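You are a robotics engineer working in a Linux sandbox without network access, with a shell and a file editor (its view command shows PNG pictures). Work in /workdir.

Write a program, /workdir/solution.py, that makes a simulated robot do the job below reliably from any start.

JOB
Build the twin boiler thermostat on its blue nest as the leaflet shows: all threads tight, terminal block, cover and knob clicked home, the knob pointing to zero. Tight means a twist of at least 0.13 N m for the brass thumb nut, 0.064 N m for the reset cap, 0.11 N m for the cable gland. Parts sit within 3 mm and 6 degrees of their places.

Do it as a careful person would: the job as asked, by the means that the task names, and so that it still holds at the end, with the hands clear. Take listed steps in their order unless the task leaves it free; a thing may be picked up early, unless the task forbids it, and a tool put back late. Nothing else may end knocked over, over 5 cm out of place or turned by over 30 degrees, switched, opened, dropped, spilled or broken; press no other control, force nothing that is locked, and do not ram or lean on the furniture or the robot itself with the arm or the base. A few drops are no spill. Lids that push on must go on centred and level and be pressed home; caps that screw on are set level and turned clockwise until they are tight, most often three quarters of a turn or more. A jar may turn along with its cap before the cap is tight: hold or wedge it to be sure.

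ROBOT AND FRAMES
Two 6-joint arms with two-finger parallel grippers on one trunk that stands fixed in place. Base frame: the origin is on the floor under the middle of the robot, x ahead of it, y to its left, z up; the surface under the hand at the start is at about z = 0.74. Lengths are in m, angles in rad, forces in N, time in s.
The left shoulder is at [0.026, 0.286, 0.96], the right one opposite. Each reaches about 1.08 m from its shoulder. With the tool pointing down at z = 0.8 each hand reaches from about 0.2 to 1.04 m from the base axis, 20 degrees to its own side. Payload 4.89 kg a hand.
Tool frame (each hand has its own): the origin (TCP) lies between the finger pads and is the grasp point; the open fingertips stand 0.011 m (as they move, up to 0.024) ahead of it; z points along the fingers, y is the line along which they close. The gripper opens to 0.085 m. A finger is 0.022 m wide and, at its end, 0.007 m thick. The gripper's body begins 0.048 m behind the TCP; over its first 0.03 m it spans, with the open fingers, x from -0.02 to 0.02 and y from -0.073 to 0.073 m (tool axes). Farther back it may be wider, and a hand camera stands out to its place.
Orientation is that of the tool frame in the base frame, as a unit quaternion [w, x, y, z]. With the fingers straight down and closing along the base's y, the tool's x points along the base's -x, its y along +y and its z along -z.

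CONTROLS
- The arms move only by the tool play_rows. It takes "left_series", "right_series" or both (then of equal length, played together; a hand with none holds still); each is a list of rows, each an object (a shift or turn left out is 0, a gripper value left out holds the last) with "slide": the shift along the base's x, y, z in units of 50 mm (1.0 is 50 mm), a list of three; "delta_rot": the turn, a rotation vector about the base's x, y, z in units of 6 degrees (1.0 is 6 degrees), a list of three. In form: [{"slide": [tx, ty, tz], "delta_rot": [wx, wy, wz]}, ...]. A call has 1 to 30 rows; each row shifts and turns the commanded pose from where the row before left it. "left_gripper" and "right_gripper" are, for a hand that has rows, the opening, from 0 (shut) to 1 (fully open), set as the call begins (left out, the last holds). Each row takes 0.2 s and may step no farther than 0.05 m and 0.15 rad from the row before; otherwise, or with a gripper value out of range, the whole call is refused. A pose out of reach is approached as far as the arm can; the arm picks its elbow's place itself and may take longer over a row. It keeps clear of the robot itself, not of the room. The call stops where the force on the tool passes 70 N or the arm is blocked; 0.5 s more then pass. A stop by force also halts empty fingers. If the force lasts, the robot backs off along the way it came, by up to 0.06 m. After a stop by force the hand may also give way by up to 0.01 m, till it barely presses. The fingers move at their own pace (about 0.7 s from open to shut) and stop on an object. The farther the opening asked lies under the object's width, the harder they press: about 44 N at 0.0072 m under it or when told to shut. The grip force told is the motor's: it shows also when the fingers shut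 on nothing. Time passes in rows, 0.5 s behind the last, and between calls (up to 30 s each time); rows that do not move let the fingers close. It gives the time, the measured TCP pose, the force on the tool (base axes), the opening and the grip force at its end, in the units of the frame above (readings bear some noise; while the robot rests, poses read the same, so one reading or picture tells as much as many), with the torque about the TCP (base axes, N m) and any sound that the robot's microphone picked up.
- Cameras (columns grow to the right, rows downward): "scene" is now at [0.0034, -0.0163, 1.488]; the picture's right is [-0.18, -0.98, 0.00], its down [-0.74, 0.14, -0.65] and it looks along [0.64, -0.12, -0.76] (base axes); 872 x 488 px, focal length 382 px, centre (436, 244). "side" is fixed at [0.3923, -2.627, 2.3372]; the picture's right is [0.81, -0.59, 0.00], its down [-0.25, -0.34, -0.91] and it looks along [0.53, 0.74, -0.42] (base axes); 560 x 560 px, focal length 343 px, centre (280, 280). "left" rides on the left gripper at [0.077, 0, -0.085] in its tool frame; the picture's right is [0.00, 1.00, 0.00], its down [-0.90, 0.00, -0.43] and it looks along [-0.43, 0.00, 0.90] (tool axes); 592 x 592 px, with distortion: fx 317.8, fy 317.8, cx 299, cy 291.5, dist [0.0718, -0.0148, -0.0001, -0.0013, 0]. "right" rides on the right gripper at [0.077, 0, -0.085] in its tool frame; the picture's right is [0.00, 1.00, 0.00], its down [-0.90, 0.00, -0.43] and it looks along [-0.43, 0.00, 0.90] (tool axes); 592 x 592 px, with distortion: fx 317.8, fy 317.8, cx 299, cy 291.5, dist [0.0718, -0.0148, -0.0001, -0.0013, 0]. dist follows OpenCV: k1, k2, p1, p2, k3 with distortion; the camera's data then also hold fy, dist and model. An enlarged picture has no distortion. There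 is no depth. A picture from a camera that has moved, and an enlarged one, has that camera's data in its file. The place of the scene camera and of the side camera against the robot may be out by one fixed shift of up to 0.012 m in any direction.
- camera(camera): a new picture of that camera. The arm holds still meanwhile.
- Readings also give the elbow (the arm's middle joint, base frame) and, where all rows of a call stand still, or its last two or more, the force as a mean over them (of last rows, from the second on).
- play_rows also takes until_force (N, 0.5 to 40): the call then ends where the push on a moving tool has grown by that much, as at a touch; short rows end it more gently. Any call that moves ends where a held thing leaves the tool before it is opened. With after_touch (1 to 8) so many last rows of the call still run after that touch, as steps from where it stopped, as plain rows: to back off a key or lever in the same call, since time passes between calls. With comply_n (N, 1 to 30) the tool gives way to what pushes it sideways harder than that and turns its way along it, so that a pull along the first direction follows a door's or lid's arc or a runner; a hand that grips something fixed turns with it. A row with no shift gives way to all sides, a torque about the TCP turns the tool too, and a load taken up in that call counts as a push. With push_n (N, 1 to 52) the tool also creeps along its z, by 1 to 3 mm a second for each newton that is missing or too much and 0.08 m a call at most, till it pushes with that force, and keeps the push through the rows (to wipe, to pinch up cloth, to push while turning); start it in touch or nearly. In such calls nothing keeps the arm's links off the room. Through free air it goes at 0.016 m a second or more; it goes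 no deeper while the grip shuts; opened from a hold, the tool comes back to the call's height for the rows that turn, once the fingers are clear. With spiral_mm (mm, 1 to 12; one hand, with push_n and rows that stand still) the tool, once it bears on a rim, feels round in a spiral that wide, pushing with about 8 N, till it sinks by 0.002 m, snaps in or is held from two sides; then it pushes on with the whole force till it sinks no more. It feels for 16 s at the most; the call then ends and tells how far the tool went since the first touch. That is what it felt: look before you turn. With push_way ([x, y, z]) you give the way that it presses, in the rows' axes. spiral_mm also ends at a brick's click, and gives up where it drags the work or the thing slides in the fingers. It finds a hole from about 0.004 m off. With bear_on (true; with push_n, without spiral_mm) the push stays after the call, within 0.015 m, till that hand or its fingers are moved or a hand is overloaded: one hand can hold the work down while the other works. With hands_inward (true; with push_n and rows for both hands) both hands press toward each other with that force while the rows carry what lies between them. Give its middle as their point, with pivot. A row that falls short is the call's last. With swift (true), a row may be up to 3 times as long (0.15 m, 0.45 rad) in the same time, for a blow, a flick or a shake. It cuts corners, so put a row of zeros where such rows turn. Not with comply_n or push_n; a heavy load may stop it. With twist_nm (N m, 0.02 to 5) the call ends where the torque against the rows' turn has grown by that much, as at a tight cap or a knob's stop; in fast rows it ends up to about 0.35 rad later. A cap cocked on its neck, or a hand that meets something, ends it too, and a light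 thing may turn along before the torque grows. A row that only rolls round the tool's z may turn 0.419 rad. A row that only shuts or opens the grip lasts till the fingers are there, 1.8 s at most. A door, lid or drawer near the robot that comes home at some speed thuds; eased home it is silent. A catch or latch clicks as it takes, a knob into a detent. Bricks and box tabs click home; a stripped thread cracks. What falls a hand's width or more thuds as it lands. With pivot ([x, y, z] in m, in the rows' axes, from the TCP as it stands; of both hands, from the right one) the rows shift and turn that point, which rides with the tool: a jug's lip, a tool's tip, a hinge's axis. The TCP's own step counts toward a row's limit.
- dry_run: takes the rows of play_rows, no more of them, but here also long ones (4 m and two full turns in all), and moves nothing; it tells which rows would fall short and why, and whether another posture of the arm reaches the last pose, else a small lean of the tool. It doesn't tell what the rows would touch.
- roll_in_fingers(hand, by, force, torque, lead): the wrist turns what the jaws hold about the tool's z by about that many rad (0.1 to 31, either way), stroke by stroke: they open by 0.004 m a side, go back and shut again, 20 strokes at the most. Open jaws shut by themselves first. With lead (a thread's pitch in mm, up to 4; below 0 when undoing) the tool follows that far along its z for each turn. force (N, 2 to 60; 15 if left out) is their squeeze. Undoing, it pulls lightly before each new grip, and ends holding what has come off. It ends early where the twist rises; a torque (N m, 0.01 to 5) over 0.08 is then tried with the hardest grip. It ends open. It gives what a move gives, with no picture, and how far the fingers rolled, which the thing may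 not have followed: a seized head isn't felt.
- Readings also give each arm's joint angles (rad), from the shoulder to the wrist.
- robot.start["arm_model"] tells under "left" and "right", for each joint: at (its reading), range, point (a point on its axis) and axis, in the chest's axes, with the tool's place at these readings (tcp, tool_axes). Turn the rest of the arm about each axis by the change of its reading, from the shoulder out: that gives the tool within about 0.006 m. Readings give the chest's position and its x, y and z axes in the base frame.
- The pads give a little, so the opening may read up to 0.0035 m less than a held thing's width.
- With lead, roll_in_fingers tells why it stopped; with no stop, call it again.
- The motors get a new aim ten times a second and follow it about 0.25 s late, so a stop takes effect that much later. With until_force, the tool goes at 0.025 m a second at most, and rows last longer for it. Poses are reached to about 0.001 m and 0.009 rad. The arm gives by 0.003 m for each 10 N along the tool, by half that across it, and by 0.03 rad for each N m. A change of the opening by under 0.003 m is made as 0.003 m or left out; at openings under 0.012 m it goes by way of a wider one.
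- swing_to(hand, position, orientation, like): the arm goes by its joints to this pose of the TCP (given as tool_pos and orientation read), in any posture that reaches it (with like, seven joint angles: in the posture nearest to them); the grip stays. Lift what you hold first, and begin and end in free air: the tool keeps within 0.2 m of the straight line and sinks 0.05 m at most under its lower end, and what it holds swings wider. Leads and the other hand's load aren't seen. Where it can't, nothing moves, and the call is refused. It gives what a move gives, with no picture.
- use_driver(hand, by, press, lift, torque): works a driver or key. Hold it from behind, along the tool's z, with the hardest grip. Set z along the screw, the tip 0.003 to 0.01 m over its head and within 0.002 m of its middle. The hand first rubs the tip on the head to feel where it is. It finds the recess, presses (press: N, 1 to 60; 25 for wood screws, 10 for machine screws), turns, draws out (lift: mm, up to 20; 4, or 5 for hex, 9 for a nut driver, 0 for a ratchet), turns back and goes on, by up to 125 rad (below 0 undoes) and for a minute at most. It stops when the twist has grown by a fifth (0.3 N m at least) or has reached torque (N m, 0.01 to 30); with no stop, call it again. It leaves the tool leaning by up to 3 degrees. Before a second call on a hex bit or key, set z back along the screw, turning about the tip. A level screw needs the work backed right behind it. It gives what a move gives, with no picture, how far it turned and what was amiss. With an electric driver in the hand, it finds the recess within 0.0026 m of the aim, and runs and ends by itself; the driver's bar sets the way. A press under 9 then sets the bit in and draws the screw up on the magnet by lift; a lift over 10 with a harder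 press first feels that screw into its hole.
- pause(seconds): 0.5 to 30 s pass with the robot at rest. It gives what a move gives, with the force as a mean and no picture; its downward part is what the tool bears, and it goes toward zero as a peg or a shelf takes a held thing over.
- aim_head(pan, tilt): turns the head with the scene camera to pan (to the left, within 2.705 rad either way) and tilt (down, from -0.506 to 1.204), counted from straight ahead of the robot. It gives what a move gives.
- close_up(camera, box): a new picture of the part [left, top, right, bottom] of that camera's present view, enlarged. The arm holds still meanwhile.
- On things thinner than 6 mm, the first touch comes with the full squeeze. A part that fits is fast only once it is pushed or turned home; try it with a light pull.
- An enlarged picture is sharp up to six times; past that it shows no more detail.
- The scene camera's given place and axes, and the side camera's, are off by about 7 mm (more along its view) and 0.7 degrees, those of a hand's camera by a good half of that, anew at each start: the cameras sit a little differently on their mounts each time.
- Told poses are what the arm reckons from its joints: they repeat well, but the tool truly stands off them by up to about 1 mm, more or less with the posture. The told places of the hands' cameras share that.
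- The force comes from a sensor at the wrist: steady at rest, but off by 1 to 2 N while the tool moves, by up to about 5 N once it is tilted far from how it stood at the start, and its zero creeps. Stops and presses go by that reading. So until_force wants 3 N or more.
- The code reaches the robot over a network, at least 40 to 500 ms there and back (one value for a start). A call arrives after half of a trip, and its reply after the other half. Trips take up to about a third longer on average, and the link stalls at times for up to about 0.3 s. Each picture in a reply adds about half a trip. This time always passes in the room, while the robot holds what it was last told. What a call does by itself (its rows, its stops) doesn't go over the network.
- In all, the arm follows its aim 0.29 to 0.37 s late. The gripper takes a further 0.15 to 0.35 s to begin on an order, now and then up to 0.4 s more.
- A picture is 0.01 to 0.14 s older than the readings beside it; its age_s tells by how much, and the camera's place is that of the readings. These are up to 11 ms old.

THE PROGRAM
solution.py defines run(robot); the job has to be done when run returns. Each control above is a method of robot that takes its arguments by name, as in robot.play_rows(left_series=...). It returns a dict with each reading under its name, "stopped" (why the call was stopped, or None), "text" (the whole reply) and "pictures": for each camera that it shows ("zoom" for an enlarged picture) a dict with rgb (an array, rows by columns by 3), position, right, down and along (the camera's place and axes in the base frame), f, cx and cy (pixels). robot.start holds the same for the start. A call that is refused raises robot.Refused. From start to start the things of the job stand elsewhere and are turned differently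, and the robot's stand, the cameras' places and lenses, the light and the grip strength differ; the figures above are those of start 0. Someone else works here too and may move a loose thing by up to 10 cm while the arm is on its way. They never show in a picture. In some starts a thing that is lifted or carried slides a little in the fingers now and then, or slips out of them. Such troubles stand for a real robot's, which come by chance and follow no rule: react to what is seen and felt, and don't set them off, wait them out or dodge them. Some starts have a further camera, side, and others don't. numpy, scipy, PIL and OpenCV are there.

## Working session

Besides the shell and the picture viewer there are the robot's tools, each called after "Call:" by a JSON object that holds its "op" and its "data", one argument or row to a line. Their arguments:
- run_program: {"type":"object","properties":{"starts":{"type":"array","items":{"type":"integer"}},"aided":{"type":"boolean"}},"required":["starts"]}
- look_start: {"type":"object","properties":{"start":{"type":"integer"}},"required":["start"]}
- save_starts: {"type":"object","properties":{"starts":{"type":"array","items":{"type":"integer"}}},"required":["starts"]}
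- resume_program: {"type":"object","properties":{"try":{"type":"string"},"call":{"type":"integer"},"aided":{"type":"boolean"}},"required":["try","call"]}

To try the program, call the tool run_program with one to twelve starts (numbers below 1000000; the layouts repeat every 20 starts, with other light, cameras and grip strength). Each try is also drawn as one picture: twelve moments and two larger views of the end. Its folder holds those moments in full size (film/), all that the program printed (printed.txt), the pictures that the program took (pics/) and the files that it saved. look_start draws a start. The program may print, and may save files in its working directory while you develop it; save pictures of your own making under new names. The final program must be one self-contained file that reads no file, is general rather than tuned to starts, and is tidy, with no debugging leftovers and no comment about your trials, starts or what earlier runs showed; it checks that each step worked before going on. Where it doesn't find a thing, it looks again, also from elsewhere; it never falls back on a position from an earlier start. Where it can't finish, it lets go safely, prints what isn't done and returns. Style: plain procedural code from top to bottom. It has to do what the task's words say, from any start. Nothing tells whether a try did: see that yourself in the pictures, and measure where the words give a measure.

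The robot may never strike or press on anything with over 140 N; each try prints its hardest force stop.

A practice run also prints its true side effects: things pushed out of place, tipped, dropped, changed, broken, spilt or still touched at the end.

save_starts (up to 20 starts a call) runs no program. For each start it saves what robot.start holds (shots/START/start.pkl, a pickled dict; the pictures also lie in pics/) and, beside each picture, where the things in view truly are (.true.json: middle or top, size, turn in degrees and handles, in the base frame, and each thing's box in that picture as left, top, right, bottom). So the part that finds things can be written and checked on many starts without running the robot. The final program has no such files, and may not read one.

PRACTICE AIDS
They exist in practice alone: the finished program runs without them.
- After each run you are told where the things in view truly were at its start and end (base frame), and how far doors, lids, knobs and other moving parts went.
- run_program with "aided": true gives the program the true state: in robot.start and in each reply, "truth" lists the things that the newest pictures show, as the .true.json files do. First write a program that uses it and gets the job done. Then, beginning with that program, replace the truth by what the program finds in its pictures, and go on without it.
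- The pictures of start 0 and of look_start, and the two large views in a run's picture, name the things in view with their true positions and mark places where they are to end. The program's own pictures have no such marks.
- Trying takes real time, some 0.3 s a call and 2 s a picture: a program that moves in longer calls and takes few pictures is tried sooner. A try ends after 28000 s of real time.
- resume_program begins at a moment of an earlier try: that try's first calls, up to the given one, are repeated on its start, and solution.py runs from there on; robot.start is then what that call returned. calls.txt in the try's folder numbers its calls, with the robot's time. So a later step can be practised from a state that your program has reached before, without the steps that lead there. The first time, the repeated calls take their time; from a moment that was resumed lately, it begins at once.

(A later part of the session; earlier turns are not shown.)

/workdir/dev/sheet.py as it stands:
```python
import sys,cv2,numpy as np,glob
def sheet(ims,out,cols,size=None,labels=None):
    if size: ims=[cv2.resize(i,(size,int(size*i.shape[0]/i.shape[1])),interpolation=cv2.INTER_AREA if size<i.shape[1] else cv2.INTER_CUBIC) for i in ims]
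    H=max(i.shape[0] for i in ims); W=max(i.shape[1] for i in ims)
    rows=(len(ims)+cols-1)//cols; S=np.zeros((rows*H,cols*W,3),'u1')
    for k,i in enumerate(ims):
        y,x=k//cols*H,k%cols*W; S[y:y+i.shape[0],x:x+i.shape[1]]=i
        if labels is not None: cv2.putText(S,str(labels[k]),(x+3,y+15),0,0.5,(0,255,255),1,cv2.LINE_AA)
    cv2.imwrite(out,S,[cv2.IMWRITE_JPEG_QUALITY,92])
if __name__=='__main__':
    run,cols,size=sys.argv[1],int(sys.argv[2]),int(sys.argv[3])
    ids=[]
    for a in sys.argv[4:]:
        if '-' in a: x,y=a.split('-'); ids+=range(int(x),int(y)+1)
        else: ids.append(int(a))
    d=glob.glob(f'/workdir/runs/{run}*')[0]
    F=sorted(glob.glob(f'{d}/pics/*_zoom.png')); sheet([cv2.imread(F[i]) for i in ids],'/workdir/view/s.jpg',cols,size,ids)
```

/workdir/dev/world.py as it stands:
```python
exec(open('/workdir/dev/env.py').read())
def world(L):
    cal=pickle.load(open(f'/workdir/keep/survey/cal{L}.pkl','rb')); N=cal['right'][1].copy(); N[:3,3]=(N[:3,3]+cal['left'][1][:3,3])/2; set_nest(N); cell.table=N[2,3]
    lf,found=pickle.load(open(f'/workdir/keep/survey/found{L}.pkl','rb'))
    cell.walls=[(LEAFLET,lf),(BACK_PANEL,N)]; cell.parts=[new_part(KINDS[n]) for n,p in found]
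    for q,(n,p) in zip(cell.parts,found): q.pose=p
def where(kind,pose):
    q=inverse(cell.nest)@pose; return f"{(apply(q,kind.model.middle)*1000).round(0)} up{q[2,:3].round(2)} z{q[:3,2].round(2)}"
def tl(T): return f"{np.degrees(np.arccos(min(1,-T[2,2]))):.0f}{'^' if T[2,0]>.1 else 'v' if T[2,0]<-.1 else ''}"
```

```bash
cd /workdir && cat src/40_arm.py src/55_bench.py
```

```text
# ---------------------------------------------------------------- the arms

SIDE, OTHER = {'left': 1, 'right': -1}, {'left': 'right', 'right': 'left'}
UPPER_ARM, FOREARM, WRIST_OFFSET, WRIST_DROP, TOOL_LENGTH = 0.425, 0.392, 0.134, 0.1, 0.242
ARM_RADIUS, FULL_GAP = 0.06, 85.0
DOWN = np.diag([-1.0, 1.0, -1.0])
CAMERA_MOUNT = frame(turn([0, -np.radians(25.5), 0]) @ turn([0, 0, np.pi / 2]), (0.077, 0, -0.085))
MOUNT_ERROR = {'scene': np.eye(4), 'left': np.eye(4), 'right': np.eye(4)}

cell = SimpleNamespace(robot=None, reading={}, sounds=[], doubts=[], table=0.74, nest=None, fixtures={}, walls=[], parts=[],
                       held=None, working='right', looks=0,
                       drift={hand: np.zeros(3) for hand in SIDE}, offset={hand: np.zeros(3) for hand in SIDE},
                       bend={hand: np.zeros(2) for hand in SIDE})


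def arm_base(hand):
    return np.array([0.06, 0.42 * SIDE[hand], 0.96])


def dot(a, b):
    return np.sum(a * b, axis=-1)


def posture(hand, tools):
    """For a stack of tool poses: joint angles, whether the arm gets there, and balls that cover its forearm and wrist."""
    side, x, z = SIDE[hand], tools[:, :3, 0], tools[:, :3, 2]
    wrist = tools[:, :3, 3] - TOOL_LENGTH * z - arm_base(hand)
    reach = np.hypot(wrist[:, 0], wrist[:, 1])
    pan = np.arctan2(wrist[:, 1], wrist[:, 0]) + side * np.arcsin(np.minimum(WRIST_OFFSET / reach, 1))
    out = np.column_stack([np.cos(pan), np.sin(pan), 0 * pan])
    across = np.cross(UP, out)
    drop = unit(np.cross(z, across))
    knuckle = wrist - WRIST_DROP * drop
    bend = (dot(knuckle, out) ** 2 + knuckle[:, 2] ** 2 - UPPER_ARM ** 2 - FOREARM ** 2) / (2 * UPPER_ARM * FOREARM)
    elbow = np.arccos(np.clip(bend, -1, 1))
    lift = np.arctan2(dot(knuckle, out), knuckle[:, 2]) - np.arctan2(FOREARM * np.sin(elbow), UPPER_ARM + FOREARM * np.cos(elbow))
    pitch, lean = np.arctan2(-drop[:, 2], dot(drop, out)), np.arcsin(np.clip(dot(z, across), -1, 1))
    roll = np.arctan2(dot(np.cross(-drop, x), z), -dot(drop, x))
    forearm = out * np.sin(lift + elbow)[:, None] + UP * np.cos(lift + elbow)[:, None]
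    balls = [wrist + k * z for k in (-0.01, 0.04, 0.08)] + [knuckle + k * side * across for k in (0, 0.06, 0.135)] \
        + [knuckle + 0.127 * side * across - k * forearm for k in (0.08, 0.16, 0.24)] + [(wrist + knuckle) / 2]
    balls = np.stack(balls, axis=1) + arm_base(hand)
    able = (bend < 0.975) & (elbow < 2.76) & (reach > 0.25) & (np.abs(roll) < 2.9) & (np.abs(pitch) < 1.35) \
        & (-1.15 < side * lean) & (side * lean < 0.95)
    for place, room in ((arm_base(OTHER[hand]), 0.32), (np.zeros(3), 0.19)):
        able &= np.linalg.norm((balls - place)[..., :2], axis=2).min(axis=1) > room
    return np.column_stack([pan, lift, elbow, pitch, lean, roll]), able, balls


def tool_axes(joints):
    """The tool's orientations for a stack of joint angles."""
    angles = np.column_stack([joints[:, 0], joints[:, 3], joints[:, 4], -joints[:, 5]])
    return (Rotation.from_euler('ZYX', angles[:, :3]) * Rotation.from_euler('z', angles[:, 3:])).as_matrix() @ DOWN


def bent(hand, pose, errors):
    """Where the tool truly is at this told pose, if the two joints that lean and pitch it are off by these angles."""
    across, wrist = turn(UP * posture(hand, pose[None])[0][0, 0])[:, 1], apply(pose, -TOOL_LENGTH * UP)
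    swing = turn(errors[0] * unit(np.cross(pose[:3, 2], across)) + errors[1] * across)
    return frame(swing @ pose[:3, :3], wrist + swing @ (pose[:3, 3] - wrist))


def fingertip(gap):
    """How far the fingertips stand ahead of the tool's origin at this opening (mm)."""
    return np.sqrt(57.15 ** 2 - (gap / 2 - 6) ** 2) - 32.95


def gripper_boxes(gap, closed=None):
    """Boxes (x0, x1, y0, y1, z0, z1 in mm) over one half of the gripper, as it closes from gap to closed."""
    closed = gap if closed is None else closed
    inner, outer, tip = closed / 2, gap / 2, max(fingertip(gap), fingertip(closed))
    return np.array([[-11, 11, inner, outer + 7.5, tip - 40, tip],
                     [-8, 8, inner + 7, outer + 14, tip - 40, tip - 5.5],
                     [-15, 15, max(inner - 2, 0), outer + 23, tip - 54, tip - 36],
                     [-19.5, 19.5, max(inner - 12, 0), min(outer + 38, 74), -60, tip - 44],
                     [-15, 15, 20, min(outer + 54, 75), -60, tip - 56],
                     [-20, 20, 0, 75, -102, -48],
                     [-38, 38, 0, 38, -150, -98],
                     [-58, -35, 0, 22, -120, -82],
                     [30, 66, 0, 12, -140, -100],
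                     [64, 99, 0, 17, -122, -84]])


@lru_cache(maxsize=None)
def gripper_shape(gap, count=None):
    return shape(16, *[box(x0, x1, *sorted((s * y0, s * y1)), z0, z1, 'dark')
                       for x0, x1, y0, y1, z0, z1 in gripper_boxes(gap)[:count] for s in (-1, 1)])


def order(name, **arguments):
    """One call to the robot; its readings and sounds are kept."""
    reply = getattr(cell.robot, name)(**arguments)
    cell.reading.update(reply)
    cell.sounds.append(str(reply.get('heard', '')))
    return reply


def tool(hand):
    """The tool's pose, brought in line with the place last told for its camera."""
    w, x, y, z = cell.reading[hand + '_orientation']
    told = frame(Rotation.from_quat([x, y, z, w]).as_matrix(), cell.reading[hand + '_tool_pos'])
    return shifted(bent(hand, told, cell.bend[hand]), cell.drift[hand])


def finger_gap(hand):
    return cell.reading[hand + '_finger_gap'] / MM


def play(hand, poses, gap=None, **options):
    """Take the tool through these poses, one to a row. Tells whether it got to the last."""
    poses = [tool(hand)] + list(poses)
    rows = [{'slide': ((b[:3, 3] - a[:3, 3]) / 0.05).tolist(),
             'delta_rot': (np.degrees(rotvec(b[:3, :3] @ a[:3, :3].T)) / 6).tolist()} for a, b in zip(poses, poses[1:])]
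    if gap is not None:
        options[hand + '_gripper'] = float(np.clip(gap / FULL_GAP, 0, 1))
    for first in range(0, len(rows), 30):
        stopped = order('play_rows', **{hand + '_series': rows[first:first + 30]}, **options)['stopped']
        error = inverse(poses[min(first + 30, len(rows))]) @ tool(hand)
        if stopped or np.linalg.norm(error[:3, 3]) > 5 * MM or np.linalg.norm(rotvec(error[:3, :3])) > 0.06:
            return False
    return True


def line(start, goal, step=0.045):
    shift, swing = goal[:3, 3] - start[:3, 3], rotvec(goal[:3, :3] @ start[:3, :3].T)
    count = int(max(np.linalg.norm(shift) / step, np.linalg.norm(swing) / 0.14)) + 1
    return [frame(turn(swing * k) @ start[:3, :3], start[:3, 3] + shift * k) for k in np.arange(1, count + 1) / count]


def move(hand, goal, step=0.045, gap=None, **options):
    return play(hand, line(tool(hand), goal, step), gap, **options)


def set_gap(hand, gap):
    return play(hand, [tool(hand)], gap)


# ---------------------------------------------------------------- travelling over the bench

GRID, GRID_CORNER, GRID_SIZE = 0.005, np.array([-0.2, -1.4]), np.array([400, 560])
LOWEST_FLIGHT, FLIGHT_MARGIN = 0.075, 0.02


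def obstacles(*ignored):
    """Everything known to stand on the bench, as (model, pose) pairs."""
    loose = [(part.kind.model, part.pose) for part in cell.parts
             if part.pose is not None and part is not cell.held and not any(part is other for other in ignored)]
    return list(cell.fixtures.values()) + cell.walls + loose


@lru_cache(maxsize=None)
def room_shape(reach, height):
    return shape(12, box(-reach, reach, -reach, reach, 0, height, 'bench'))


def flight_maps():
    """Height maps of what the hand has to stay above: the obstacles, and wherever a large part that is lost may have got to."""
    things = obstacles()
    for part in cell.parts:
        model = part.kind.model
        if part.pose is None and part.last is not None and model.radius > 0.05:
            height = min(apply(part.last, model.corners)[:, 2].max() - cell.table, 2 * model.radius)
            things.append((room_shape(100 + round(model.radius / MM), round(height / MM)),
                           frame(pos=(*apply(part.last, model.middle)[:2], cell.table))))
    return skylines(things, FLIGHT_MARGIN)


def grid_index(points):
    index = np.clip(((points[..., :2] - GRID_CORNER) / GRID).astype(int), 0, GRID_SIZE - 1)
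    return index[..., 0], index[..., 1]


def widened(heights, width):
    size = 2 * round(width / GRID) + 1
    return cv2.dilate(heights, cv2.getStructuringElement(cv2.MORPH_ELLIPSE, (size, size)))


def skylines(things, margin):
    """Height maps of these things: one widened by the margin for the hand, one rounded off as well for the arm's balls."""
    heights, radius = np.full(GRID_SIZE, cell.table, np.float32), margin + ARM_RADIUS
    for model, pose in things:
        points = apply(pose, model.cloud)
        np.maximum.at(heights, grid_index(points), points[:, 2])
    rounded = [widened(heights, wide * radius) - low * radius for wide, low in ((0.6, 0), (0.8, 0.2), (0.92, 0.4), (1, 0.6))]
    return widened(heights, margin), np.max(rounded, axis=0)


def hand_points(hand, gap):
    """Points over the gripper and what it holds, in the tool's frame."""
    points = gripper_shape(round(gap)).cloud
    if cell.held is not None and cell.held.hand == hand:
        cloud = cell.held.kind.model.cloud
        points = np.concatenate([points, apply(cell.held.in_hand, cloud[::len(cloud) // 300 + 1])])
    return points


def lift_needed(hand, poses, points, maps):
    """How far each pose has to rise to clear the height maps."""
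    balls = posture(hand, poses)[2]
    world = points @ poses[:, :3, :3].transpose(0, 2, 1) + poses[:, None, :3, 3]
    for_hand = np.maximum(maps[0][grid_index(world)] + FLIGHT_MARGIN, cell.table + LOWEST_FLIGHT) - world[..., 2]
    for_arm = maps[1][grid_index(balls)] + FLIGHT_MARGIN + ARM_RADIUS - balls[..., 2]
    return np.maximum(np.maximum(for_hand.max(axis=1), for_arm.max(axis=1)), 0)


def clear_pose(hand, pose, way, gap, least=0.03, maps=None):
    """The nearest pose along way at which the hand is above everything, or None if the arm doesn't get there."""
    poses = np.array([shifted(pose, way * k) for k in np.arange(least, 0.3, 0.005)])
    good = np.flatnonzero((lift_needed(hand, poses, hand_points(hand, gap), maps or flight_maps()) == 0) & posture(hand, poses)[1])
    return poses[good[0]] if len(good) else None


def sweep(hand, start, goal):
    """Poses close together along a straight line, with the wrist's joints turning evenly."""
    first, last = posture(hand, np.array([start, goal]))[0]
    count = int(max(np.linalg.norm(goal[:3, 3] - start[:3, 3]) / 0.012, np.abs(last - first)[[0, 3, 4, 5]].sum() / 0.04)) + 2
    share = np.linspace(0, 1, count)[:, None]
    poses = np.tile(np.eye(4), (count, 1, 1))
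    poses[:, :3, :3] = tool_axes(first + share * (last - first))
    poses[:, :3, 3] = start[:3, 3] + share * (goal[:3, 3] - start[:3, 3])
    return poses


def arch(heights):
    """The lowest profile over these heights that has no dip."""
    return np.minimum(np.maximum.accumulate(heights), np.maximum.accumulate(heights[::-1])[::-1])


def in_rows(poses, step):
    """Thin dense poses out to rows that gather speed and slow down again."""
    turns = np.einsum('nij,nij->n', poses[1:, :3, :3], poses[:-1, :3, :3])
    effort = np.maximum(np.linalg.norm(np.diff(poses[:, :3, 3], axis=0), axis=1) / step,
                        np.arccos(np.clip((turns - 1) / 2, -1, 1)) / 0.14)
    done = np.concatenate([[0], np.cumsum(effort + 1e-9)])
    steps = np.ones(int(done[-1]) + 2)
    steps[[0, -1]] = 0.5
    rows = []
    for place in np.interp(np.cumsum(steps) / steps.sum() * done[-1], done, np.arange(len(poses))):
        index = min(int(place), len(poses) - 2)
        a, b, share = poses[index], poses[index + 1], place - index
        rows.append(frame(turn(share * rotvec(b[:3, :3] @ a[:3, :3].T)) @ a[:3, :3], a[:3, 3] + share * (b[:3, 3] - a[:3, 3])))
    return rows


def route(hand, start, goal, gap):
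    """Rows up from start, over everything on the bench, and down to goal; None if there is no way."""
    maps, points = flight_maps(), hand_points(hand, gap)
    middle = (start[:3, 3] + goal[:3, 3]) / 2
    nearer = middle - 0.15 * unit((middle - arm_base(hand)) * [1, 1, 0])
    detours = ([], [frame(start[:3, :3], goal[:3, 3])], [frame(goal[:3, :3], start[:3, 3])],
               [frame(start[:3, :3], nearer), frame(goal[:3, :3], nearer)])
    ways = []
    for detour in detours:
        stops = [start, *detour, goal]
        poses = np.concatenate([sweep(hand, a, b) for a, b in zip(stops, stops[1:])])
        poses[:, 2, 3] = arch(poses[:, 2, 3] + lift_needed(hand, poses, points, maps))
        joints, able, _ = posture(hand, poses)
        if (able | (joints[:, 2] > 0.03) & (joints[:, 2] < 2.8) & (np.abs(joints[:, 5]) < 3)).all():
            rows = in_rows(np.concatenate([[start], poses, [goal]]), 0.046)
            stretched = joints[:, 2].min() < 0.15
            ways.append((len(rows) + 60 * poses[:, 2, 3].max() + 100 * stretched, rows))
            if not stretched and poses[:, 2, 3].max() < max(start[2, 3], goal[2, 3], cell.table + 0.15) + 0.03:
                break
    return min(ways, key=lambda way: way[0])[1] if ways else None


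def park_pose(hand):
    return frame(DOWN, (0.42, 0.62 * SIDE[hand], 1.1))


def travel(hand, goal, gap=None):
    """Bring a hand to goal through free air, with the other hand out of its way. Tells whether it got there."""
    if cell.working not in (None, hand):
        idle, cell.working = cell.working, None
        if not travel(idle, park_pose(idle)) and not travel(idle, park_pose(idle)):
            return False
    cell.working = hand
    for _ in range(3):
        rows = route(hand, tool(hand), goal, max(finger_gap(hand), gap or 0))
        if rows is None or play(hand, rows, gap):
            return rows is not None
        if cell.reading['stopped'] or 'would meet' not in cell.reading['text']:
            break
        away = unit((tool(hand)[:3, 3] - arm_base(OTHER[hand])) * [1, 1, 0])
        move(hand, shifted(tool(hand), 0.06 * away + 0.04 * UP), 0.01, until_force=6)
    return False


# ---------------------------------------------------------------- taking pictures


def hand_picture(hand, column, row, half):
    """An enlarged picture of the hand camera's view around this pixel."""
    half = np.clip(half, 49.5, 296)
    column, row = np.clip([column, row], half, 592 - half)
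    reply = order('close_up', camera=hand, box=[float(v) for v in (column - half, row - half, column + half, row + half)])
    view = make_view(reply['pictures']['zoom'], hand)
    view.tool = shifted(bent(hand, view.told @ inverse(CAMERA_MOUNT), cell.bend[hand]), cell.offset[hand])
    view.told = view.tool @ CAMERA_MOUNT
    cell.drift[hand] = cell.drift[hand] + view.tool[:3, 3] - tool(hand)[:3, 3]
    view.blockers = [(gripper_shape(round(finger_gap(hand)), 6), view.tool)]
    if cell.held is not None and cell.held.hand == hand:
        view.blockers.append((cell.held.kind.model, view.tool @ cell.held.in_hand))
    return view


def picture_of(hand, points, margin):
    """An enlarged picture that holds these points and a margin around them."""
    local = apply(inverse(tool(hand) @ CAMERA_MOUNT @ MOUNT_ERROR[hand]), points)
    depth = np.maximum(local[:, 2:], 0.02)
    slopes = np.clip(local[:, :2] / depth, -1, 1)
    uv = (299, 291.5) + 317.8 * slopes * (1 + 0.065 * np.sum(slopes ** 2, axis=1, keepdims=True))
    low, high = (uv - 317.8 * margin / depth).min(axis=0), (uv + 317.8 * margin / depth).max(axis=0)
    return hand_picture(hand, *(low + high) / 2, (high - low).max() / 2)


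def viewpoint(hand, target, distance, heading, slant):
    """The tool pose whose camera sees target from that distance, looking along heading, slant away from straight down."""
    sight = turn([0, 0, heading]) @ [np.sin(slant), 0, -np.cos(slant)]
    right = turn([0, 0, heading]) @ [0, -1, 0]
    axes = np.column_stack([right, np.cross(sight, right), sight]) @ turn([-0.26, 0, 0])
    return frame(axes, target - distance * sight) @ inverse(CAMERA_MOUNT)


def good_viewpoint(hand, target, distance, heading, slant):
    """The first of some viewpoints near the one asked for that the arm gets to without touching anything."""
    changes = [(1, 0, 0, 0), (1, 0, -0.17, 0), (1.15, 0, -0.17, 0), (1, 0.45, -0.1, 0), (1, -0.45, -0.1, 0), (0.88, 0, -0.17, 0),
               (1, 0, -0.17, 0.08), (1, 0.45, -0.1, 0.08), (1, -0.45, -0.1, 0.08), (1.3, 0, -0.3, 0)]
    home = unit((arm_base(hand) - target) * [1, 1, 0])
    poses = np.array([viewpoint(hand, target + nearer * home, distance * scale, heading + swing, slant + tip)
                      for scale, swing, tip, nearer in changes])
    clear = lift_needed(hand, poses, hand_points(hand, FULL_GAP), flight_maps()) == 0
    good = np.flatnonzero(posture(hand, poses)[1] & clear)
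    return poses[good[0]] if len(good) else None


# ---------------------------------------------------------------- the bench and the cameras' true places


def find_nest(view):
    """The nest's pose from one picture, or None."""
    x, y = np.meshgrid(np.arange(0.2, 1.2, 0.004), np.arange(-0.9, 0.9, 0.004))
    places, blue = np.stack([x, y, np.full_like(x, cell.table + 0.02)], axis=-1), colour_maps(view)[COLOURS.index('blue')] / np.float32(100)
    uv, fits = pixels(view, apply(inverse(eye_pose(view)), places)), [(0.28, None)]
    density = lookup(blue, np.clip(uv / 2, -1, 1000)) * inside(view, uv)
    density = cv2.GaussianBlur(density, (0, 0), 8) - cv2.GaussianBlur(density, (0, 0), 24)
    for _ in range(4):
        seed = places.reshape(-1, 3)[density.argmax()] - 0.02 * UP
        density[np.linalg.norm(places - seed, axis=-1) < 0.15] = -1
        poses = [frame(turn(UP * yaw), seed) for yaw in np.radians(np.arange(-170, -10, 4))]
        pose, _ = fit_pose(NEST, best_shift(NEST, poses, [view], 0.05, 0.005), [view], 8 * MM, [0.01, 0.01, 0.0001, 0.001, 0.001, 0.05])
        free, score = fit_pose(NEST, pose, [view], 3 * MM, [0.01] * 3 + [0.02] * 3)
        uv = sampled_skin(view, NEST, free, [])[0]
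        fits.append((score * lookup(blue, uv[None] / 2).mean() if len(uv) else 0, pose))
    return max(fits, key=lambda fit: fit[0])[1]


def set_nest(pose):
    cell.nest = pose
    cell.fixtures = {name: (model, pose @ place) for name, (model, place) in FIXTURES.items()}
    cell.walls = [(LEAFLET_ROOM, pose), (BACK_PANEL, pose)]


def fixture_edges(view, nest, reach, loosely):
    """The edges that a picture shows of the fixtures; loosely: after fitting them to this picture alone."""
    shown = [(model, place) for model, place in FIXTURES.values() if share_in_view(view, model, nest @ place) > 0.3]
    if loosely and shown:
        things = [(model, nest @ place) for model, place in shown]
        pivot = frame(pos=np.mean([pose[:3, 3] for _, pose in things], axis=0))
        motion, score = fit_group(things, pivot, [view], reach, [0.01] * 3 + [0.02] * 3)
        nest, reach, shown = motion @ nest, 0.7 * MM, shown * int(score > 0.35)
    matches = [(match_edges(view, model, nest @ place, reach), place) for model, place in shown]
    return [SimpleNamespace(**vars(match), place=place) for match, place in matches if match]


def calibrate(hand, views):
    """Find where the hand's camera sits on its mount, from its pictures of the fixtures, and put their places right.
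    Gives the nest's pose, the errors of the wrist's joints, and how well the pictures bear that out."""
    spread = np.array([0.006] * 3 + [0.008] * 3 + [0.02, 0.02, 0.0005, 0.0005, 0.0005, 0.03] + [0.003] * 2)

    def locate(x, match):
        return inverse(bent(hand, match.view.tool, x[12:]) @ CAMERA_MOUNT @ twist(x[:6])) @ cell.nest @ twist(x[6:12]) @ match.place

    x, MOUNT_ERROR[hand] = np.zeros(14), np.eye(4)
    for reach in (None, 6, 3, 1.4, 0.7):
        matches, loosely = [], reach is None or reach > 2
        for view in views:
            if reach:
                matches += fixture_edges(view, cell.nest @ twist(x[6:12]), reach * MM, loosely)
            elif share_in_view(view, NEST, cell.nest) > 0.6:
                matches += fixture_edges(view, best_shift(NEST, [cell.nest], [view], 0.03, 0.003), 6 * MM, True)
        if not matches:
            return cell.nest, x[12:], 0.0
        for width in (20, 8, 3, 1.5) if loosely else (reach / 2.2,):
            x = solve(matches, locate, x, spread, width * MM)
        MOUNT_ERROR[hand] = twist(x[:6])
        for view in views:
            view.told = bent(hand, view.tool, x[12:]) @ CAMERA_MOUNT
    return cell.nest @ twist(x[6:12]), x[12:], edge_score(matches, lambda match: locate(x, match))


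def balance(hand, views):
    """Note how the holders' cream looks to this camera."""
    samples = []
    for view in views:
        for model, pose in cell.fixtures.values():
            uv, colours = sampled_skin(view, model, pose, [])
            columns, rows = np.round(uv[colours == 'cream']).astype(int).T
            samples.append(view.rgb[rows, columns].astype(float))
        view.cache.pop('colours', None)
    samples = np.concatenate(samples)
    clear = samples[(samples.max(axis=1) < 250) & (samples.min(axis=1) > 90)]
    if len(clear) > 50:
        CREAM[hand] = np.median(clear / clear[:, 1:2], axis=0) * np.median(samples[:, 1])


def find_leaflet(views):
    """The pose of the leaflet's stand."""
    pose = cell.nest @ at(0, 245)
    for x, y, yaw in ((20, 8, 2.5), (4, 2, 0.5)):
        poses = [pose @ at(i * x, j * y, 0, np.radians(k * yaw)) for i in range(-10, 11) for j in range(-8, 9) for k in range(-8, 9)]
        pose = ranked(LEAFLET_FOOT, poses, views, y * MM, stride=2)[0]
    return ranked(LEAFLET, [pose @ at(x) for x in range(-48, 49, 3)], views, 5 * MM)[0]
```

```bash
cd /workdir && cat dev/vw.py dev/env.py dev/ov.py; wc -l dev/harness.py; ls keep/ck | head -50; ls runs | tail -20; df -h /workdir | tail -1
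```

```text
exec(open('/workdir/dev/env.py').read())
def model_of(n): return KINDS[n].model if n in KINDS else FIXTURES[n][0] if n in FIXTURES else {'leaflet':LEAFLET,'panel':BACK_PANEL,'room':LEAFLET_ROOM}[n]
def loadvw(f):
    d=pickle.load(open(f,'rb')); MOUNT_ERROR.update(d['mount']); CREAM.update(d['cream']); set_nest(d['nest']); cell.table=d['nest'][2,3]
    def dec(x,gap=0):
        if isinstance(x,dict) and x.get('view'):
            v=SimpleNamespace(**x); v.rgb=cv2.imdecode(x['png'],1)[...,::-1].copy(); v.cache={}; v.whole=None; v.blockers=dec(x['blockers'],x['gap'])
            if np.allclose(v.told,CAMERA_MOUNT): v.told=CAMERA_MOUNT
            return v
        if isinstance(x,tuple) and x[0]=='model': return gripper_shape(round(gap),6) if x[1]=='gripper' else model_of(x[1])
        if isinstance(x,list): return [dec(y,gap) for y in x]
        return x
    out=SimpleNamespace(**{k:dec(v) for k,v in d.items()}); out.name=f.split('_')[-1][:-4]; out.n=int(os.path.basename(f)[:4]); out.f=f
    return out
def files(run,name='*'): return sorted(glob.glob(f'/workdir/runs/{run}*/vw/*_{name}.pkl'))
"""dev: exec the source files into one namespace"""
import glob,sys,pickle,time,os,json
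sys.path.insert(0,'/workdir/dev')
for _f in sorted(glob.glob('/workdir/src/*.py')): exec(compile(open(_f).read(),_f,'exec'))
np.set_printoptions(precision=3,suppress=True,linewidth=170)
from sheet import sheet
def overlay(view,items,crop=None,size=None,others=(),k=2,col=(255,0,255),rad=12):
    im=cv2.resize(view.rgb[...,::-1],None,fx=k,fy=k,interpolation=cv2.INTER_CUBIC); U=[np.zeros((0,2))]
    for model,pose in items:
        local=inverse(eye_pose(view))@pose
        ch=facing_edges(model,inverse(local)[:3,3]); ch=ch[unblocked(view,model,pose,model.points[ch],[o for o in items if o[1] is not pose]+list(others))]
        U.append((pixels(view,apply(local,model.points[ch]))+.5)*k-.5)
    U=np.concatenate(U)
    lo=np.zeros(2,int); hi=np.array(im.shape[1::-1])
    if crop and len(U):
        c=(U.min(0)+U.max(0))/2; r=min((U.max(0)-U.min(0)).max()/2*float(crop)*1.1+8,hi.min()/2); lo=np.clip(c-r,0,hi-2*r).astype(int); hi=lo+int(2*r)
    im=im[lo[1]:hi[1],lo[0]:hi[0]]; s=(size or 592)/im.shape[1]; im=cv2.resize(im,None,fx=s,fy=s,interpolation=cv2.INTER_AREA if s<1 else cv2.INTER_CUBIC)
    for u in (U-lo+.5)*s-.5: cv2.circle(im,tuple((u*16).round().astype(int).tolist()),rad,col,-1,cv2.LINE_AA,4)
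    return im
def rectify(view,pose,xr,yr,k,z=0):
    X,Y=np.meshgrid(np.arange(xr[0],xr[1],1/k),np.arange(yr[1],yr[0],-1/k)); P=np.stack([X,Y,X*0+z],-1)*MM
    return lookup(view.rgb,pixels(view,apply(inverse(eye_pose(view))@pose,P)))[...,::-1].copy()
def load_survey(s):
    d=pickle.load(open(f'/workdir/keep/survey/{s}.pkl','rb'))
    for i,v in enumerate(d['views']):
        v.rgb=cv2.imdecode(v.png,1)[...,::-1].copy(); v.i=i; v.whole=None
        if v.camera in SIDE: v.blockers=[(gripper_shape(round(v.gap),6),v.tool)]
    return d
def survey(L):
    d=load_survey(L); cal=pickle.load(open(f'/workdir/keep/survey/cal{L}.pkl','rb'))
    for h in cal: MOUNT_ERROR[h]=cal[h][0]
    N=cal['right'][1].copy(); N[:3,3]=(N[:3,3]+cal['left'][1][:3,3])/2; set_nest(N); cell.table=N[2,3]
    d['vs']=[v for v in d['views'] if v.tag in('survey','near')]
    for v in d['views']:
        if v.camera in SIDE: v.told=shifted(v.told,N[:3,3]-cal[v.camera][1][:3,3]); v.blockers=[(m,shifted(p,N[:3,3]-cal[v.camera][1][:3,3])) for m,p in v.blockers]
    d['truth']=json.load(open(f'/workdir/shots/{L}/pics/000_scene.true.json'))['things']
    return d
LAYOUTS=(0,1,2,3,4,5,6,7,8,9,12,16)
import sys,glob,cv2,os
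sys.path.insert(0,'/workdir/dev')
from sheet import sheet
d=glob.glob(f'/workdir/runs/{sys.argv[1]}*')[0] if not os.path.isdir('/workdir/runs/'+sys.argv[1]) else '/workdir/runs/'+sys.argv[1]
a,b=int(sys.argv[2]),int(sys.argv[3]); pat=sys.argv[4] if len(sys.argv)>4 else ''
F=[f for f in sorted(glob.glob(d+'/ov/*.jpg')) if a<=int(os.path.basename(f)[:4])<=b and pat in os.path.basename(f)]
F=list({os.path.basename(f)[:4]:f for f in F}.values())
n=len(F); sheet([cv2.imread(f) for f in F],'/workdir/view/s.jpg',4 if n<=12 else 5 if n<=20 else 6 if n<=30 else 8,420 if n<=12 else 360 if n<=20 else 300 if n<=30 else 240)
215 dev/harness.py
20_165.80.pkl
20_258.90.pkl
20_292.70.pkl
20_34.30.pkl
20_36.00.pkl
20_36.40.pkl
20_514.80.pkl
20_74.80.pkl
23_1040.70.pkl
23_108.20.pkl
23_1081.00.pkl
23_1175.90.pkl
23_1212.80.pkl
23_1250.90.pkl
23_137.30.pkl
23_171.40.pkl
23_205.60.pkl
23_238.40.pkl
23_274.00.pkl
23_313.40.pkl
23_344.00.pkl
23_37.00.pkl
23_374.30.pkl
23_413.70.pkl
23_453.00.pkl
23_489.90.pkl
23_520.20.pkl
23_554.20.pkl
23_587.80.pkl
23_685.00.pkl
23_72.40.pkl
23_781.40.pkl
23_825.40.pkl
23_869.00.pkl
23_909.40.pkl
23_944.50.pkl
25_136.30.pkl
25_140.00.pkl
25_172.40.pkl
25_177.20.pkl
25_211.60.pkl
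25_217.80.pkl
25_41.00.pkl
25_41.10.pkl
25_410.50.pkl
25_445.20.pkl
25_634.20.pkl
25_88.90.pkl
25_91.50.pkl
40_151.60.pkl
018_start58
019_start64
019_start65
019_start66
019_start67
019_start68
019_start69
019_start70
019_start71
020_start68
021_start66
022_start66
023_start66
023_start72
023_start73
023_start74
023_start75
023_start76
023_start77
023_start78
/dev/vda        252G  9.8G   72G  13% /
```

```bash
cd /workdir && cat dev/harness.py; cat dev/none.py; cat dev/noplan.py; cat dev/build.sh; cat dev/mockall.sh; ls dev; ls keep/ck | grep '^75'
```

```text
# ================================================================ DEV HARNESS
import os, sys, pickle, time, glob
sys.path.insert(0,'/workdir/dev')
np.set_printoptions(precision=2,suppress=True,linewidth=170)
_src=open('/workdir/dev/env.py').read(); exec(_src[_src.index('def overlay'):_src.index('def rectify')])
H=SimpleNamespace(cmd={},n=0,t=0,log=open('log.txt','w'),pic=0,start=int(os.getcwd().split('start')[-1].split('_')[0]),t0=time.time(),last=None)
os.makedirs('ov',exist_ok=True); os.makedirs('vw',exist_ok=True)
_print=print
def print(*a,**k):
    _print(*a,**k); _print(*a,file=H.log,flush=True)
def log(*a): _print(*a,file=H.log,flush=True)
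_order=order
def order(name,**a):
    hh=a.get('hand') or a.get('camera') or ('left' if 'left_series' in a else 'right')
    raw=lambda:frame(Rotation.from_quat(np.roll(cell.reading[hh+'_orientation'],-1)).as_matrix(),cell.reading[hh+'_tool_pos'])
    if hh in SIDE and hh not in H.cmd: H.cmd[hh]=raw()
    r=_order(name,**a); err=''
    if hh in SIDE:
        for row in a.get(hh+'_series',[]): H.cmd[hh]=frame(turn(np.radians(6*np.array(row.get('delta_rot',[0,0,0.]))))@H.cmd[hh][:3,:3],H.cmd[hh][:3,3]+.05*np.array(row.get('slide',[0,0,0.])))
        err=f"e{(raw()-H.cmd[hh])[:3,3]*1000}{np.degrees(rotvec(raw()[:3,:3]@H.cmd[hh][:3,:3].T))}"
        if r['stopped'] or 'push_n' in a or name=='roll_in_fingers' or np.linalg.norm((raw()-H.cmd[hh])[:3,3])>.005: H.cmd[hh]=raw(); err+='!'
        if name=='close_up': log('      pic',err)
    H.n+=1; H.t=r.get('t',H.t); H.last=r
    if name!='close_up':
        h=a.get('hand') or ('left' if 'left_series' in a else 'right')
        rest={k:(len(v) if k.endswith('series') else round(v,3) if isinstance(v,float) else v) for k,v in a.items()}
        extra={k:v for k,v in r.items() if not k.startswith(('left','right','chest','head','pictures','text','truth')) and k!='t' and v}
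        p=apply(inverse(cell.nest),tool(h)[:3,3])*1000 if cell.nest is not None else 0
        log(f"    #{H.n} {H.t:.1f} {name} {rest} -> {p} F{np.array(r[h+'_ft_force']).round(1)} Tz{r[h+'_wrist_torque'][2]:.3f} gap{finger_gap(h):.1f} g{r[h+'_gripper_force']:.0f} {err}",{k:str(v)[:90] for k,v in extra.items()} or '')
        if name!='play_rows' or 'push_n' in a or 'twist_nm' in a or 'ound' in r['text'] or ('!' in err and not r['stopped']): log('       |',' / '.join(l for l in r['text'].split('\n') if not l.startswith(('left_','right_','chest','head','t:','truth')))[:700])
    return r
MODELS={id(k.model):n for n,k in KINDS.items()}; MODELS.update({id(m):n for n,(m,_) in FIXTURES.items()})
def delta(new,old,model):
    d=(apply(new,model.middle)-apply(old,model.middle))*1000; return f"d{d} r{np.degrees(rotvec(new[:3,:3]@old[:3,:3].T))}"
def snap(tag,view,items,others=()):
    im=overlay(view,items,None,420,others,k=1,rad=9); cv2.putText(im,f'{H.n} {tag}',(3,14),0,.5,(0,255,255),1,cv2.LINE_AA)
    H.pic+=1; cv2.imwrite(f'ov/{H.n:04d}_{H.pic:04d}_{tag.split()[0]}.jpg',im,[cv2.IMWRITE_JPEG_QUALITY,85])
def dump(tag,**kw):
    def enc(x):
        if isinstance(x,SimpleNamespace) and hasattr(x,'rgb'):
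            return dict(view=1,png=cv2.imencode('.jpg',x.rgb[...,::-1],[cv2.IMWRITE_JPEG_QUALITY,97,cv2.IMWRITE_JPEG_SAMPLING_FACTOR,cv2.IMWRITE_JPEG_SAMPLING_FACTOR_444])[1],f=x.f,centre=x.centre,told=x.told,camera=x.camera,blockers=enc(x.blockers),tool=getattr(x,'tool',None),gap=finger_gap(x.camera) if x.camera in SIDE else 0)
        if isinstance(x,SimpleNamespace) and hasattr(x,'slabs'): return ('model',MODELS.get(id(x),'leaflet' if x is LEAFLET else 'panel' if x is BACK_PANEL else 'room' if x is LEAFLET_ROOM else 'gripper'))
        if isinstance(x,(list,tuple)): return [enc(y) for y in x]
        return x
    pickle.dump(dict({k:enc(v) for k,v in kw.items()},mount=dict(MOUNT_ERROR),cream=dict(CREAM),nest=cell.nest),open(f'vw/{H.n:04d}_{H.pic:04d}_{tag}.pkl','wb'))
def where(kind,pose):
    q=inverse(cell.nest)@pose; return f"{(apply(q,kind.model.middle)*1000).round(0)} up{q[2,:3].round(2)}"
def stamp(): return f"[{H.n} t{H.t:.0f} r{time.time()-H.t0:.0f}]"
def wrap():
    def deco(g):
        name=g.__name__[2:]; f=globals()[name]
        def w(*a,**k): return g(f,*a,**k)
        globals()[name]=w
    return deco
def caller(k=3): return sys._getframe(k).f_code.co_name
def parts_state(): return [{**{k:v for k,v in vars(p).items() if k!='trace'},'kind':p.kind.name} for p in cell.parts]
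H.quiet=False
@wrap()
def w_refit(f,kind,pose,views,reach,spread,others=()):
    new,s=f(kind,pose,views,reach,spread,others); ride=views[-1].told is CAMERA_MOUNT
    log(f"      fit {kind.name}{' in hand' if ride else ''} v{len(views)} {delta(new,pose,kind.model)} s{s:.2f}"+(f" at {apply(new,kind.model.middle)*1000}" if ride else ''))
    if not H.quiet:
        snap(f"{kind.name}{' hand' if ride else ''} {s:.2f}",views[-1],[(kind.model,new)],others); dump(kind.name,views=views,pose=pose,new=new,others=others,ride=ride)
    return new,s
@wrap()
def w_fit_group(f,things,pivot,views,reach,spread,others=()):
    m,s=f(things,pivot,views,reach,spread,others)
    if caller()!='fit_pose':
        log(f"      group v{len(views)} d{(apply(m,pivot[:3,3])-pivot[:3,3])*1000} r{np.degrees(rotvec(m[:3,:3]))} s{s:.2f}")
        snap(f'group {s:.2f}',views[-1],[(a,m@b) for a,b in things]); dump('group',views=views,things=things,pivot=pivot,motion=m)
    elif caller(4)=='look_in_hand': H.scores.append(s)
    return m,s
@wrap()
def w_picture_in_hand(f,part):
    H.view=f(part); return H.view
@wrap()
def w_look_in_hand(f,part):
    H.scores=[]; old,trace=part.in_hand,part.trace; H.view=None; s=f(part); pads=at(z=fingertip(part.width)-3); sh=(part.in_hand@inverse(old)@pads-pads)[:3,3]/MM
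    msg=f"      in hand {part.kind.name} {s} scores {np.array(H.scores)} pads{sh} r{np.degrees(rotvec(part.in_hand[:3,:3]@old[:3,:3].T))} n{len(trace.points)}{'' if trace is not part.kind.model else ' MODEL'} gap{finger_gap(part.hand):.1f}"
    (print if not s or old is not part.in_hand else log)(msg)
    if H.view is not None: snap(f'trace {part.kind.name} {s}',H.view,[(trace,part.in_hand)]); dump('trace',views=[H.view],kind=part.kind.name,old=old,new=part.in_hand,width=part.width)
    return s
@wrap()
def w_plan_push(f,part,things):
    m=f(part,things); print(' ',stamp(),'PUSH',part.kind.name,where(part.kind,part.pose),m and (m.hand,m.start[:3,2].round(2),(cell.nest[:3,:3].T@m.shift*1000).round())); return m
@wrap()
def w_travel(f,hand,goal,gap=None):
    n=H.n; r=f(hand,goal,gap)
    if not r: print('      travel failed',hand,caller(3),H.n-n,'calls',H.last and H.n>n and (H.last['stopped'] or H.last['text'][:160]))
    return r
@wrap()
def w_plan_move(f,part,goals,things):
    t=time.time(); m=f(part,goals,things)
    tl=lambda T:f"{np.degrees(np.arccos(min(1,-T[2,2]))):.0f}"
    if m is None: print(' ',stamp(),'NO PLAN',part.kind.name,where(part.kind,part.pose),f'{time.time()-t:.0f}s'); dump('noplan',parts=parts_state(),leaflet=cell.walls[0][1],index=[p is part for p in cell.parts].index(True))
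    else: print(f"  {stamp()} {part.kind.name} {where(part.kind,part.pose)} {m.hand} w{m.width:.0f} z{apply(inverse(part.pose)@m.take,[0,0,fingertip(m.width)*MM])[2]*1000:.1f} {tl(m.take)}>{tl(m.wanted@inverse(part.pose)@m.take)} way{m.way[2]:.1f} to {'SEAT' if m.target.seat else m.target.base or where(part.kind,m.target.pose)} {time.time()-t:.0f}s")
    return m
@wrap()
def w_take(f,part,plan):
    r=f(part,plan)
    if not r: print('   ',stamp(),'TAKE FAILED',part.kind.name,'lost' if part.pose is None else 'held' if cell.held else 'replan')
    return r
@wrap()
def w_put(f,part,plan):
    r=f(part,plan)
    if not r: print('   ',stamp(),'PUT FAILED',part.kind.name,'lost' if part.pose is None else 'held' if cell.held else 'down')
    return r
@wrap()
def w_height_over(f,part,wanted):
    h=f(part,wanted); H.heights.append(round(h,2)); return h
@wrap()
def w_insert(f,part,wanted,plan):
    H.heights=[]; n=H.n; r=f(part,wanted,plan); off=(tool(part.hand)@part.in_hand-wanted)[:2,3]*1000
    (log if r and H.n-n<2 and not plan.target.seat else print)(f"      insert {part.kind.name} {r} h{list(dict.fromkeys(map(float,H.heights)))} off{off} calls{H.n-n}"); return r
@wrap()
def w_tighten(f,part,place,least):
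    n=H.n; r=f(part,place,least); print(f"      tighten {part.kind.name} {r:.3f} calls{H.n-n}"); return r
@wrap()
def w_spin(f,hand,by,rest=0,**k):
    r=f(hand,by,rest,**k)
    if 'twist_nm' in k: H.turned=getattr(H,'turned',0)+r
    return r
@wrap()
def w_screw_down(f,part):
    H.turned=0; r=f(part); print(f"      screw {part.kind.name} {r} turned {H.turned:.2f}"); return r
@wrap()
def w_stayed(f,part,wanted,exactly):
    r=f(part,wanted,exactly); (log if r else print)(f"      stayed {part.kind.name} {r}",delta(part.pose,wanted,part.kind.model) if r else '',[s for s in cell.sounds if s]); return r
@wrap()
def w_search(f,kind,views,low,high,known,anyhow=False):
    t=time.time(); r=f(kind,views,low,high,known,anyhow)
    (log if r and not H.surveyed and r.edges>.5 else print)(f"      search {kind.name}{' anyhow' if anyhow else ''} {time.time()-t:.0f}s",f"e{r.edges:.2f} c{r.colours:.2f} {where(kind,r.pose)}" if r else None)
    if r:
        m=kind.model; v=max(views_of(m,r.pose,views),key=lambda v:len(sampled_skin(v,m,r.pose,known)[0])/len(m.skin)+share_in_view(v,m,r.pose))
        H.pic+=1; cv2.imwrite(f'ov/{H.n:04d}_{H.pic:04d}_search.jpg',overlay(v,[(m,r.pose)],1.3,420,known,rad=9),[cv2.IMWRITE_JPEG_QUALITY,85])
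    return r
H.surveyed=False
@wrap()
def w_take_stock(f,views,low,high,wanted=None):
    dump('stock',views=views,low=low,high=high,parts=parts_state(),leaflet=cell.walls[0][1],wanted=wanted and wanted.kind.name,offset=dict(cell.offset))
    before=[p.pose for p in cell.parts]; H.quiet=True; f(views,low,high,wanted); H.quiet=False
    for p,b in zip(cell.parts,before):
        if b is not None and (p.pose is None or apart(p.kind,p.pose,b)>2*MM): print('      stock:',p.kind.name,'was',where(p.kind,b),'now',p.pose is not None and where(p.kind,p.pose))
@wrap()
def w_look_for(f,part):
    print('   ',stamp(),'LOOK FOR',part.kind.name,part.last is not None and where(part.kind,part.last),'tumbled'*part.tumbled); f(part)
    print('   ',stamp(),'->',part.pose is not None and where(part.kind,part.pose))
@wrap()
def w_set_aside(f,part):
    print('   ',stamp(),'SET ASIDE',part.kind.name,f'gap{finger_gap(part.hand):.1f}'); f(part)
@wrap()
def w_press_on(f,part,place):
    print('   ',stamp(),'PRESS ON',part.kind.name); f(part,place)
@wrap()
def w_calibrate(f,hand,views):
    r=f(hand,views); print('calibrate',hand,len(views),f'{r[2]:.2f}',np.degrees(r[1]),MOUNT_ERROR[hand][:3,3]*1000,np.degrees(rotvec(MOUNT_ERROR[hand][:3,:3]))); return r
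@wrap()
def w_next_move(f,parts,seat):
    checkpoint()
    if H.t>H.limit or os.path.exists('/workdir/STOP'): raise SystemExit('time guard')
    return f(parts,seat)
H.limit=2600
def checkpoint():
    st={k:v for k,v in vars(cell).items() if k not in('robot','parts','walls','fixtures','reading')}
    st['parts']=parts_state(); st['leaflet']=cell.walls[0][1]
    os.makedirs('/workdir/keep/ck',exist_ok=True); pickle.dump((st,dict(MOUNT_ERROR),dict(CREAM),H.n),open(f'/workdir/keep/ck/{H.start}_{H.t:.2f}.pkl','wb'))
    log(f'CHECKPOINT call {H.n} t {H.t:.2f}')
def restore(robot):
    H.t=robot.start['t']
    if H.t==0: return False
    f=min(glob.glob(f'/workdir/keep/ck/{H.start}_*.pkl'),key=lambda f:abs(float(f.split('_')[-1][:-4])-H.t)); print('restore',f,H.t)
    st,m,c,H.n=pickle.load(open(f,'rb')); MOUNT_ERROR.update(m); CREAM.update(c); lf=st.pop('leaflet'); parts=st.pop('parts'); vars(cell).update(st); set_nest(cell.nest)
    cell.walls=[(LEAFLET,lf),(BACK_PANEL,cell.nest)]; cell.parts=[SimpleNamespace(**{**vars(new_part(None)),**p,'kind':KINDS[p['kind']]}) for p in parts]
    return True
def rss():
    import resource; return resource.getrusage(resource.RUSAGE_SELF).ru_maxrss//1024
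@wrap()
def w_survey_bench(f):
    r=restore(cell.robot) or f(); H.skip=sum(p.seated for p in cell.parts); H.surveyed=True
    print(stamp(),'surveyed',r,'missing',[p.kind.name for p in cell.parts if p.pose is None],'rss',rss(),'nest',cell.nest[:3,3],np.degrees(rotvec(cell.nest[:3,:3]))[2].round(1)); return r
@wrap()
def w_build_in(f,kind,seat):
    if H.skip: H.skip-=1; return True
    for _ in range(2):
        try: return f(kind,seat)
        except Exception:
            import traceback; print('EXCEPTION',traceback.format_exc())
            if cell.held is not None: set_aside(cell.held)
    return False
@wrap()
def w_run(f,robot):
    try: f(robot)
    except SystemExit as e: print('ABORT',e)
    print(stamp(),'end rss',rss())
# ---- practice drops
import random
H.chaos={}; H.doom=None; H.rng=random.Random(H.start); H.only=None
_take2=take
def take(part,plan):
    p=H.chaos.get(H.start,0); H.doom=None
    if isinstance(p,dict): p=p.get(part.kind.name,0)
    if H.rng.random()<p*0.4**getattr(part,'doomed',0): H.doom=H.rng.randrange(3,34)
    return _take2(part,plan)
@wrap()
def w_play(f,hand,poses,gap=None,**options):
    p=cell.held
    if p is not None and H.doom is not None and not options and gap is None and sys._getframe(2).f_code.co_name in('withdraw','travel'):
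        poses=list(poses); H.doom-=len(poses)
        if H.doom<0:
            k=len(poses)+H.doom; H.doom=None; p.doomed=getattr(p,'doomed',0)+1
            if k>0 and not f(hand,poses[:k]): return False
            print('   ',stamp(),'PRACTICE DROP',p.kind.name,where(p.kind,tool(hand)@p.in_hand))
            f(hand,[tool(hand)],p.width+7); f(hand,[tool(hand)],0); return False
    return f(hand,poses,gap,**options)
exec(open('/workdir/dev/world.py').read())
def load_state(f):
    d=pickle.load(open(f,'rb')); set_nest(d['nest']); cell.table=d['nest'][2,3]; cell.walls=[(LEAFLET,d['leaflet']),(BACK_PANEL,cell.nest)]
    cell.parts=[SimpleNamespace(**{**vars(new_part(None)),**p,'kind':KINDS[p['kind']]}) for p in d['parts']]; return cell.parts[d['index']]
def name_of(p): return ([n for n,(m,q) in cell.fixtures.items() if q is p]+[q.kind.name for q in cell.parts if q.pose is p]+['wall'])[0]
_w=way_out
def way_out(kind,stop,tp,width,others):
    r=_w(kind,stop,tp,width,others)
    if r is None:
        around=[thing for thing in others if not any(thing[1] is pose for _, pose in base_things(stop.base))]
        swept=np.array([shifted(tp,UP*k) for k in np.arange(0.004,0.12,0.006)])
        print('    no way',stop.base,'slack' if stop.slack else '',tl(tp),'part:',[name_of(p) for m,p in around if not part_passes(kind.model,stop.pose,UP,[(m,p)],-stop.slack if stop.slack else 1.5*MM)],
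              'hand:',[name_of(p) for m,p in others if room_for_gripper(swept,width+6,width+3,points_near([(m,p)],tp[:3,3],.25)).min()<=.5])
    return r
if __name__=='__main__':
  for f in sys.argv[1:]:
    part=load_state(f); kind=part.kind; g=grasps_of(kind); things=obstacles(part); maps=skylines(things,.005); print(f,kind.name,where(kind,part.pose),base_of(part))
    s=stop_at(part.pose); rate_stop(kind,g,s,things,maps); ok=np.isfinite(s.costs).any(axis=2); print('  source ok',ok.sum(1),'leans',np.unique(np.degrees(g.leans[ok.any(0)]).round()))
    if not ok.any():
        for t in things:
            s=stop_at(part.pose); rest=[o for o in things if o is not t]; rate_stop(kind,g,s,rest,skylines(rest,.005))
            if np.isfinite(s.costs).any(): print('    free without',name_of(t[1]))
    seat=cell.nest@ON_NEST@STEPS[sum(p.seated for p in cell.parts)][1]
    s2=stop_at(seat,'nest',True); rate_stop(kind,g,s2,things,maps); oks=np.isfinite(s2.costs).any(axis=2); print('  seat ok',oks.sum(1),[np.unique(np.degrees(g.leans[o]).round()) for o in oks],'common',(ok&oks).sum(1))
    for r in resting_stops(kind,things)[:3]:
        rate_stop(kind,g,r,things,maps); ok2=np.isfinite(r.costs).any(axis=2); print('   ',r.base,ok2.sum(1),[np.unique(np.degrees(g.leans[o]).round()) for o in ok2],'common',(ok&ok2).sum(1),'with seat',(ok2&oks).sum(1))
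    m=plan_move(part,[s2],things); print('  plan',m and (m.hand,m.target.base))
#!/bin/bash
# build.sh [main file] [extra python line]
cd /workdir; cat src/*.py > solution.py
if [ -n "$1" ]; then cat dev/harness.py dev/$1.py >> solution.py; echo "$2" >> solution.py; fi
python3 -m py_compile solution.py
#!/bin/bash
# mockall.sh P seed layouts...
cd /workdir; export OMP_NUM_THREADS=1 OPENBLAS_NUM_THREADS=1; P=$1; S=$2; shift; shift
printf '%s\n' "$@" | xargs -P2 -I{} sh -c "timeout 500 python3 dev/mock.py {} $P $S > /tmp/mk{}.txt 2>&1"
for L in "$@"; do echo "== $L: $(grep -c ' ok' /tmp/mk$L.txt) $(grep -v ' ok' /tmp/mk$L.txt | grep -v -e '^cal' -e bench_pic -e pictures_around| tr -s ' ' | tr '\n' ';' | cut -c1-600) || $(grep 'None ok' /tmp/mk$L.txt | awk '{print $4}' | tr '\n' ' ') $(grep ' ok' /tmp/mk$L.txt | tail -1)"; done
__pycache__
ba.py
build.sh
cal.py
data.py
detect.py
dropper.py
env.py
exp1.py
fallen.py
flip.py
harness.py
inhand.py
lib0.py
m1.py
m2.py
m3.py
m4.py
m5.py
main1.py
mock.py
mockall.sh
mon.sh
none.py
noplan.py
ortho.py
ov.py
pairs.py
pfit.py
pfit2.py
plan_test.py
refind.py
sheet.py
stock.py
sub.py
surv.py
topview.py
vw.py
why.py
world.py
75_101.50.pkl
75_1014.10.pkl
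75_1059.40.pkl
75_1100.50.pkl
75_1141.00.pkl
75_1221.30.pkl
75_1300.50.pkl
75_1363.50.pkl
75_1398.20.pkl
75_1442.40.pkl
75_1481.70.pkl
75_1520.10.pkl
75_1559.70.pkl
75_1598.00.pkl
75_1635.90.pkl
75_1672.50.pkl
75_169.20.pkl
75_1711.40.pkl
75_1749.00.pkl
75_1789.30.pkl
75_1827.30.pkl
75_1841.50.pkl
75_1879.20.pkl
75_1916.00.pkl
75_1963.10.pkl
75_2006.90.pkl
75_2048.20.pkl
75_2099.90.pkl
75_2139.00.pkl
75_214.80.pkl
75_2176.70.pkl
75_2225.60.pkl
75_2248.80.pkl
75_2290.30.pkl
75_258.20.pkl
75_291.40.pkl
75_332.70.pkl
75_365.50.pkl
75_397.60.pkl
75_417.10.pkl
75_451.60.pkl
75_482.00.pkl
75_512.80.pkl
75_545.90.pkl
75_574.30.pkl
75_603.10.pkl
75_633.30.pkl
75_670.70.pkl
75_715.30.pkl
75_848.70.pkl
75_971.10.pkl
```

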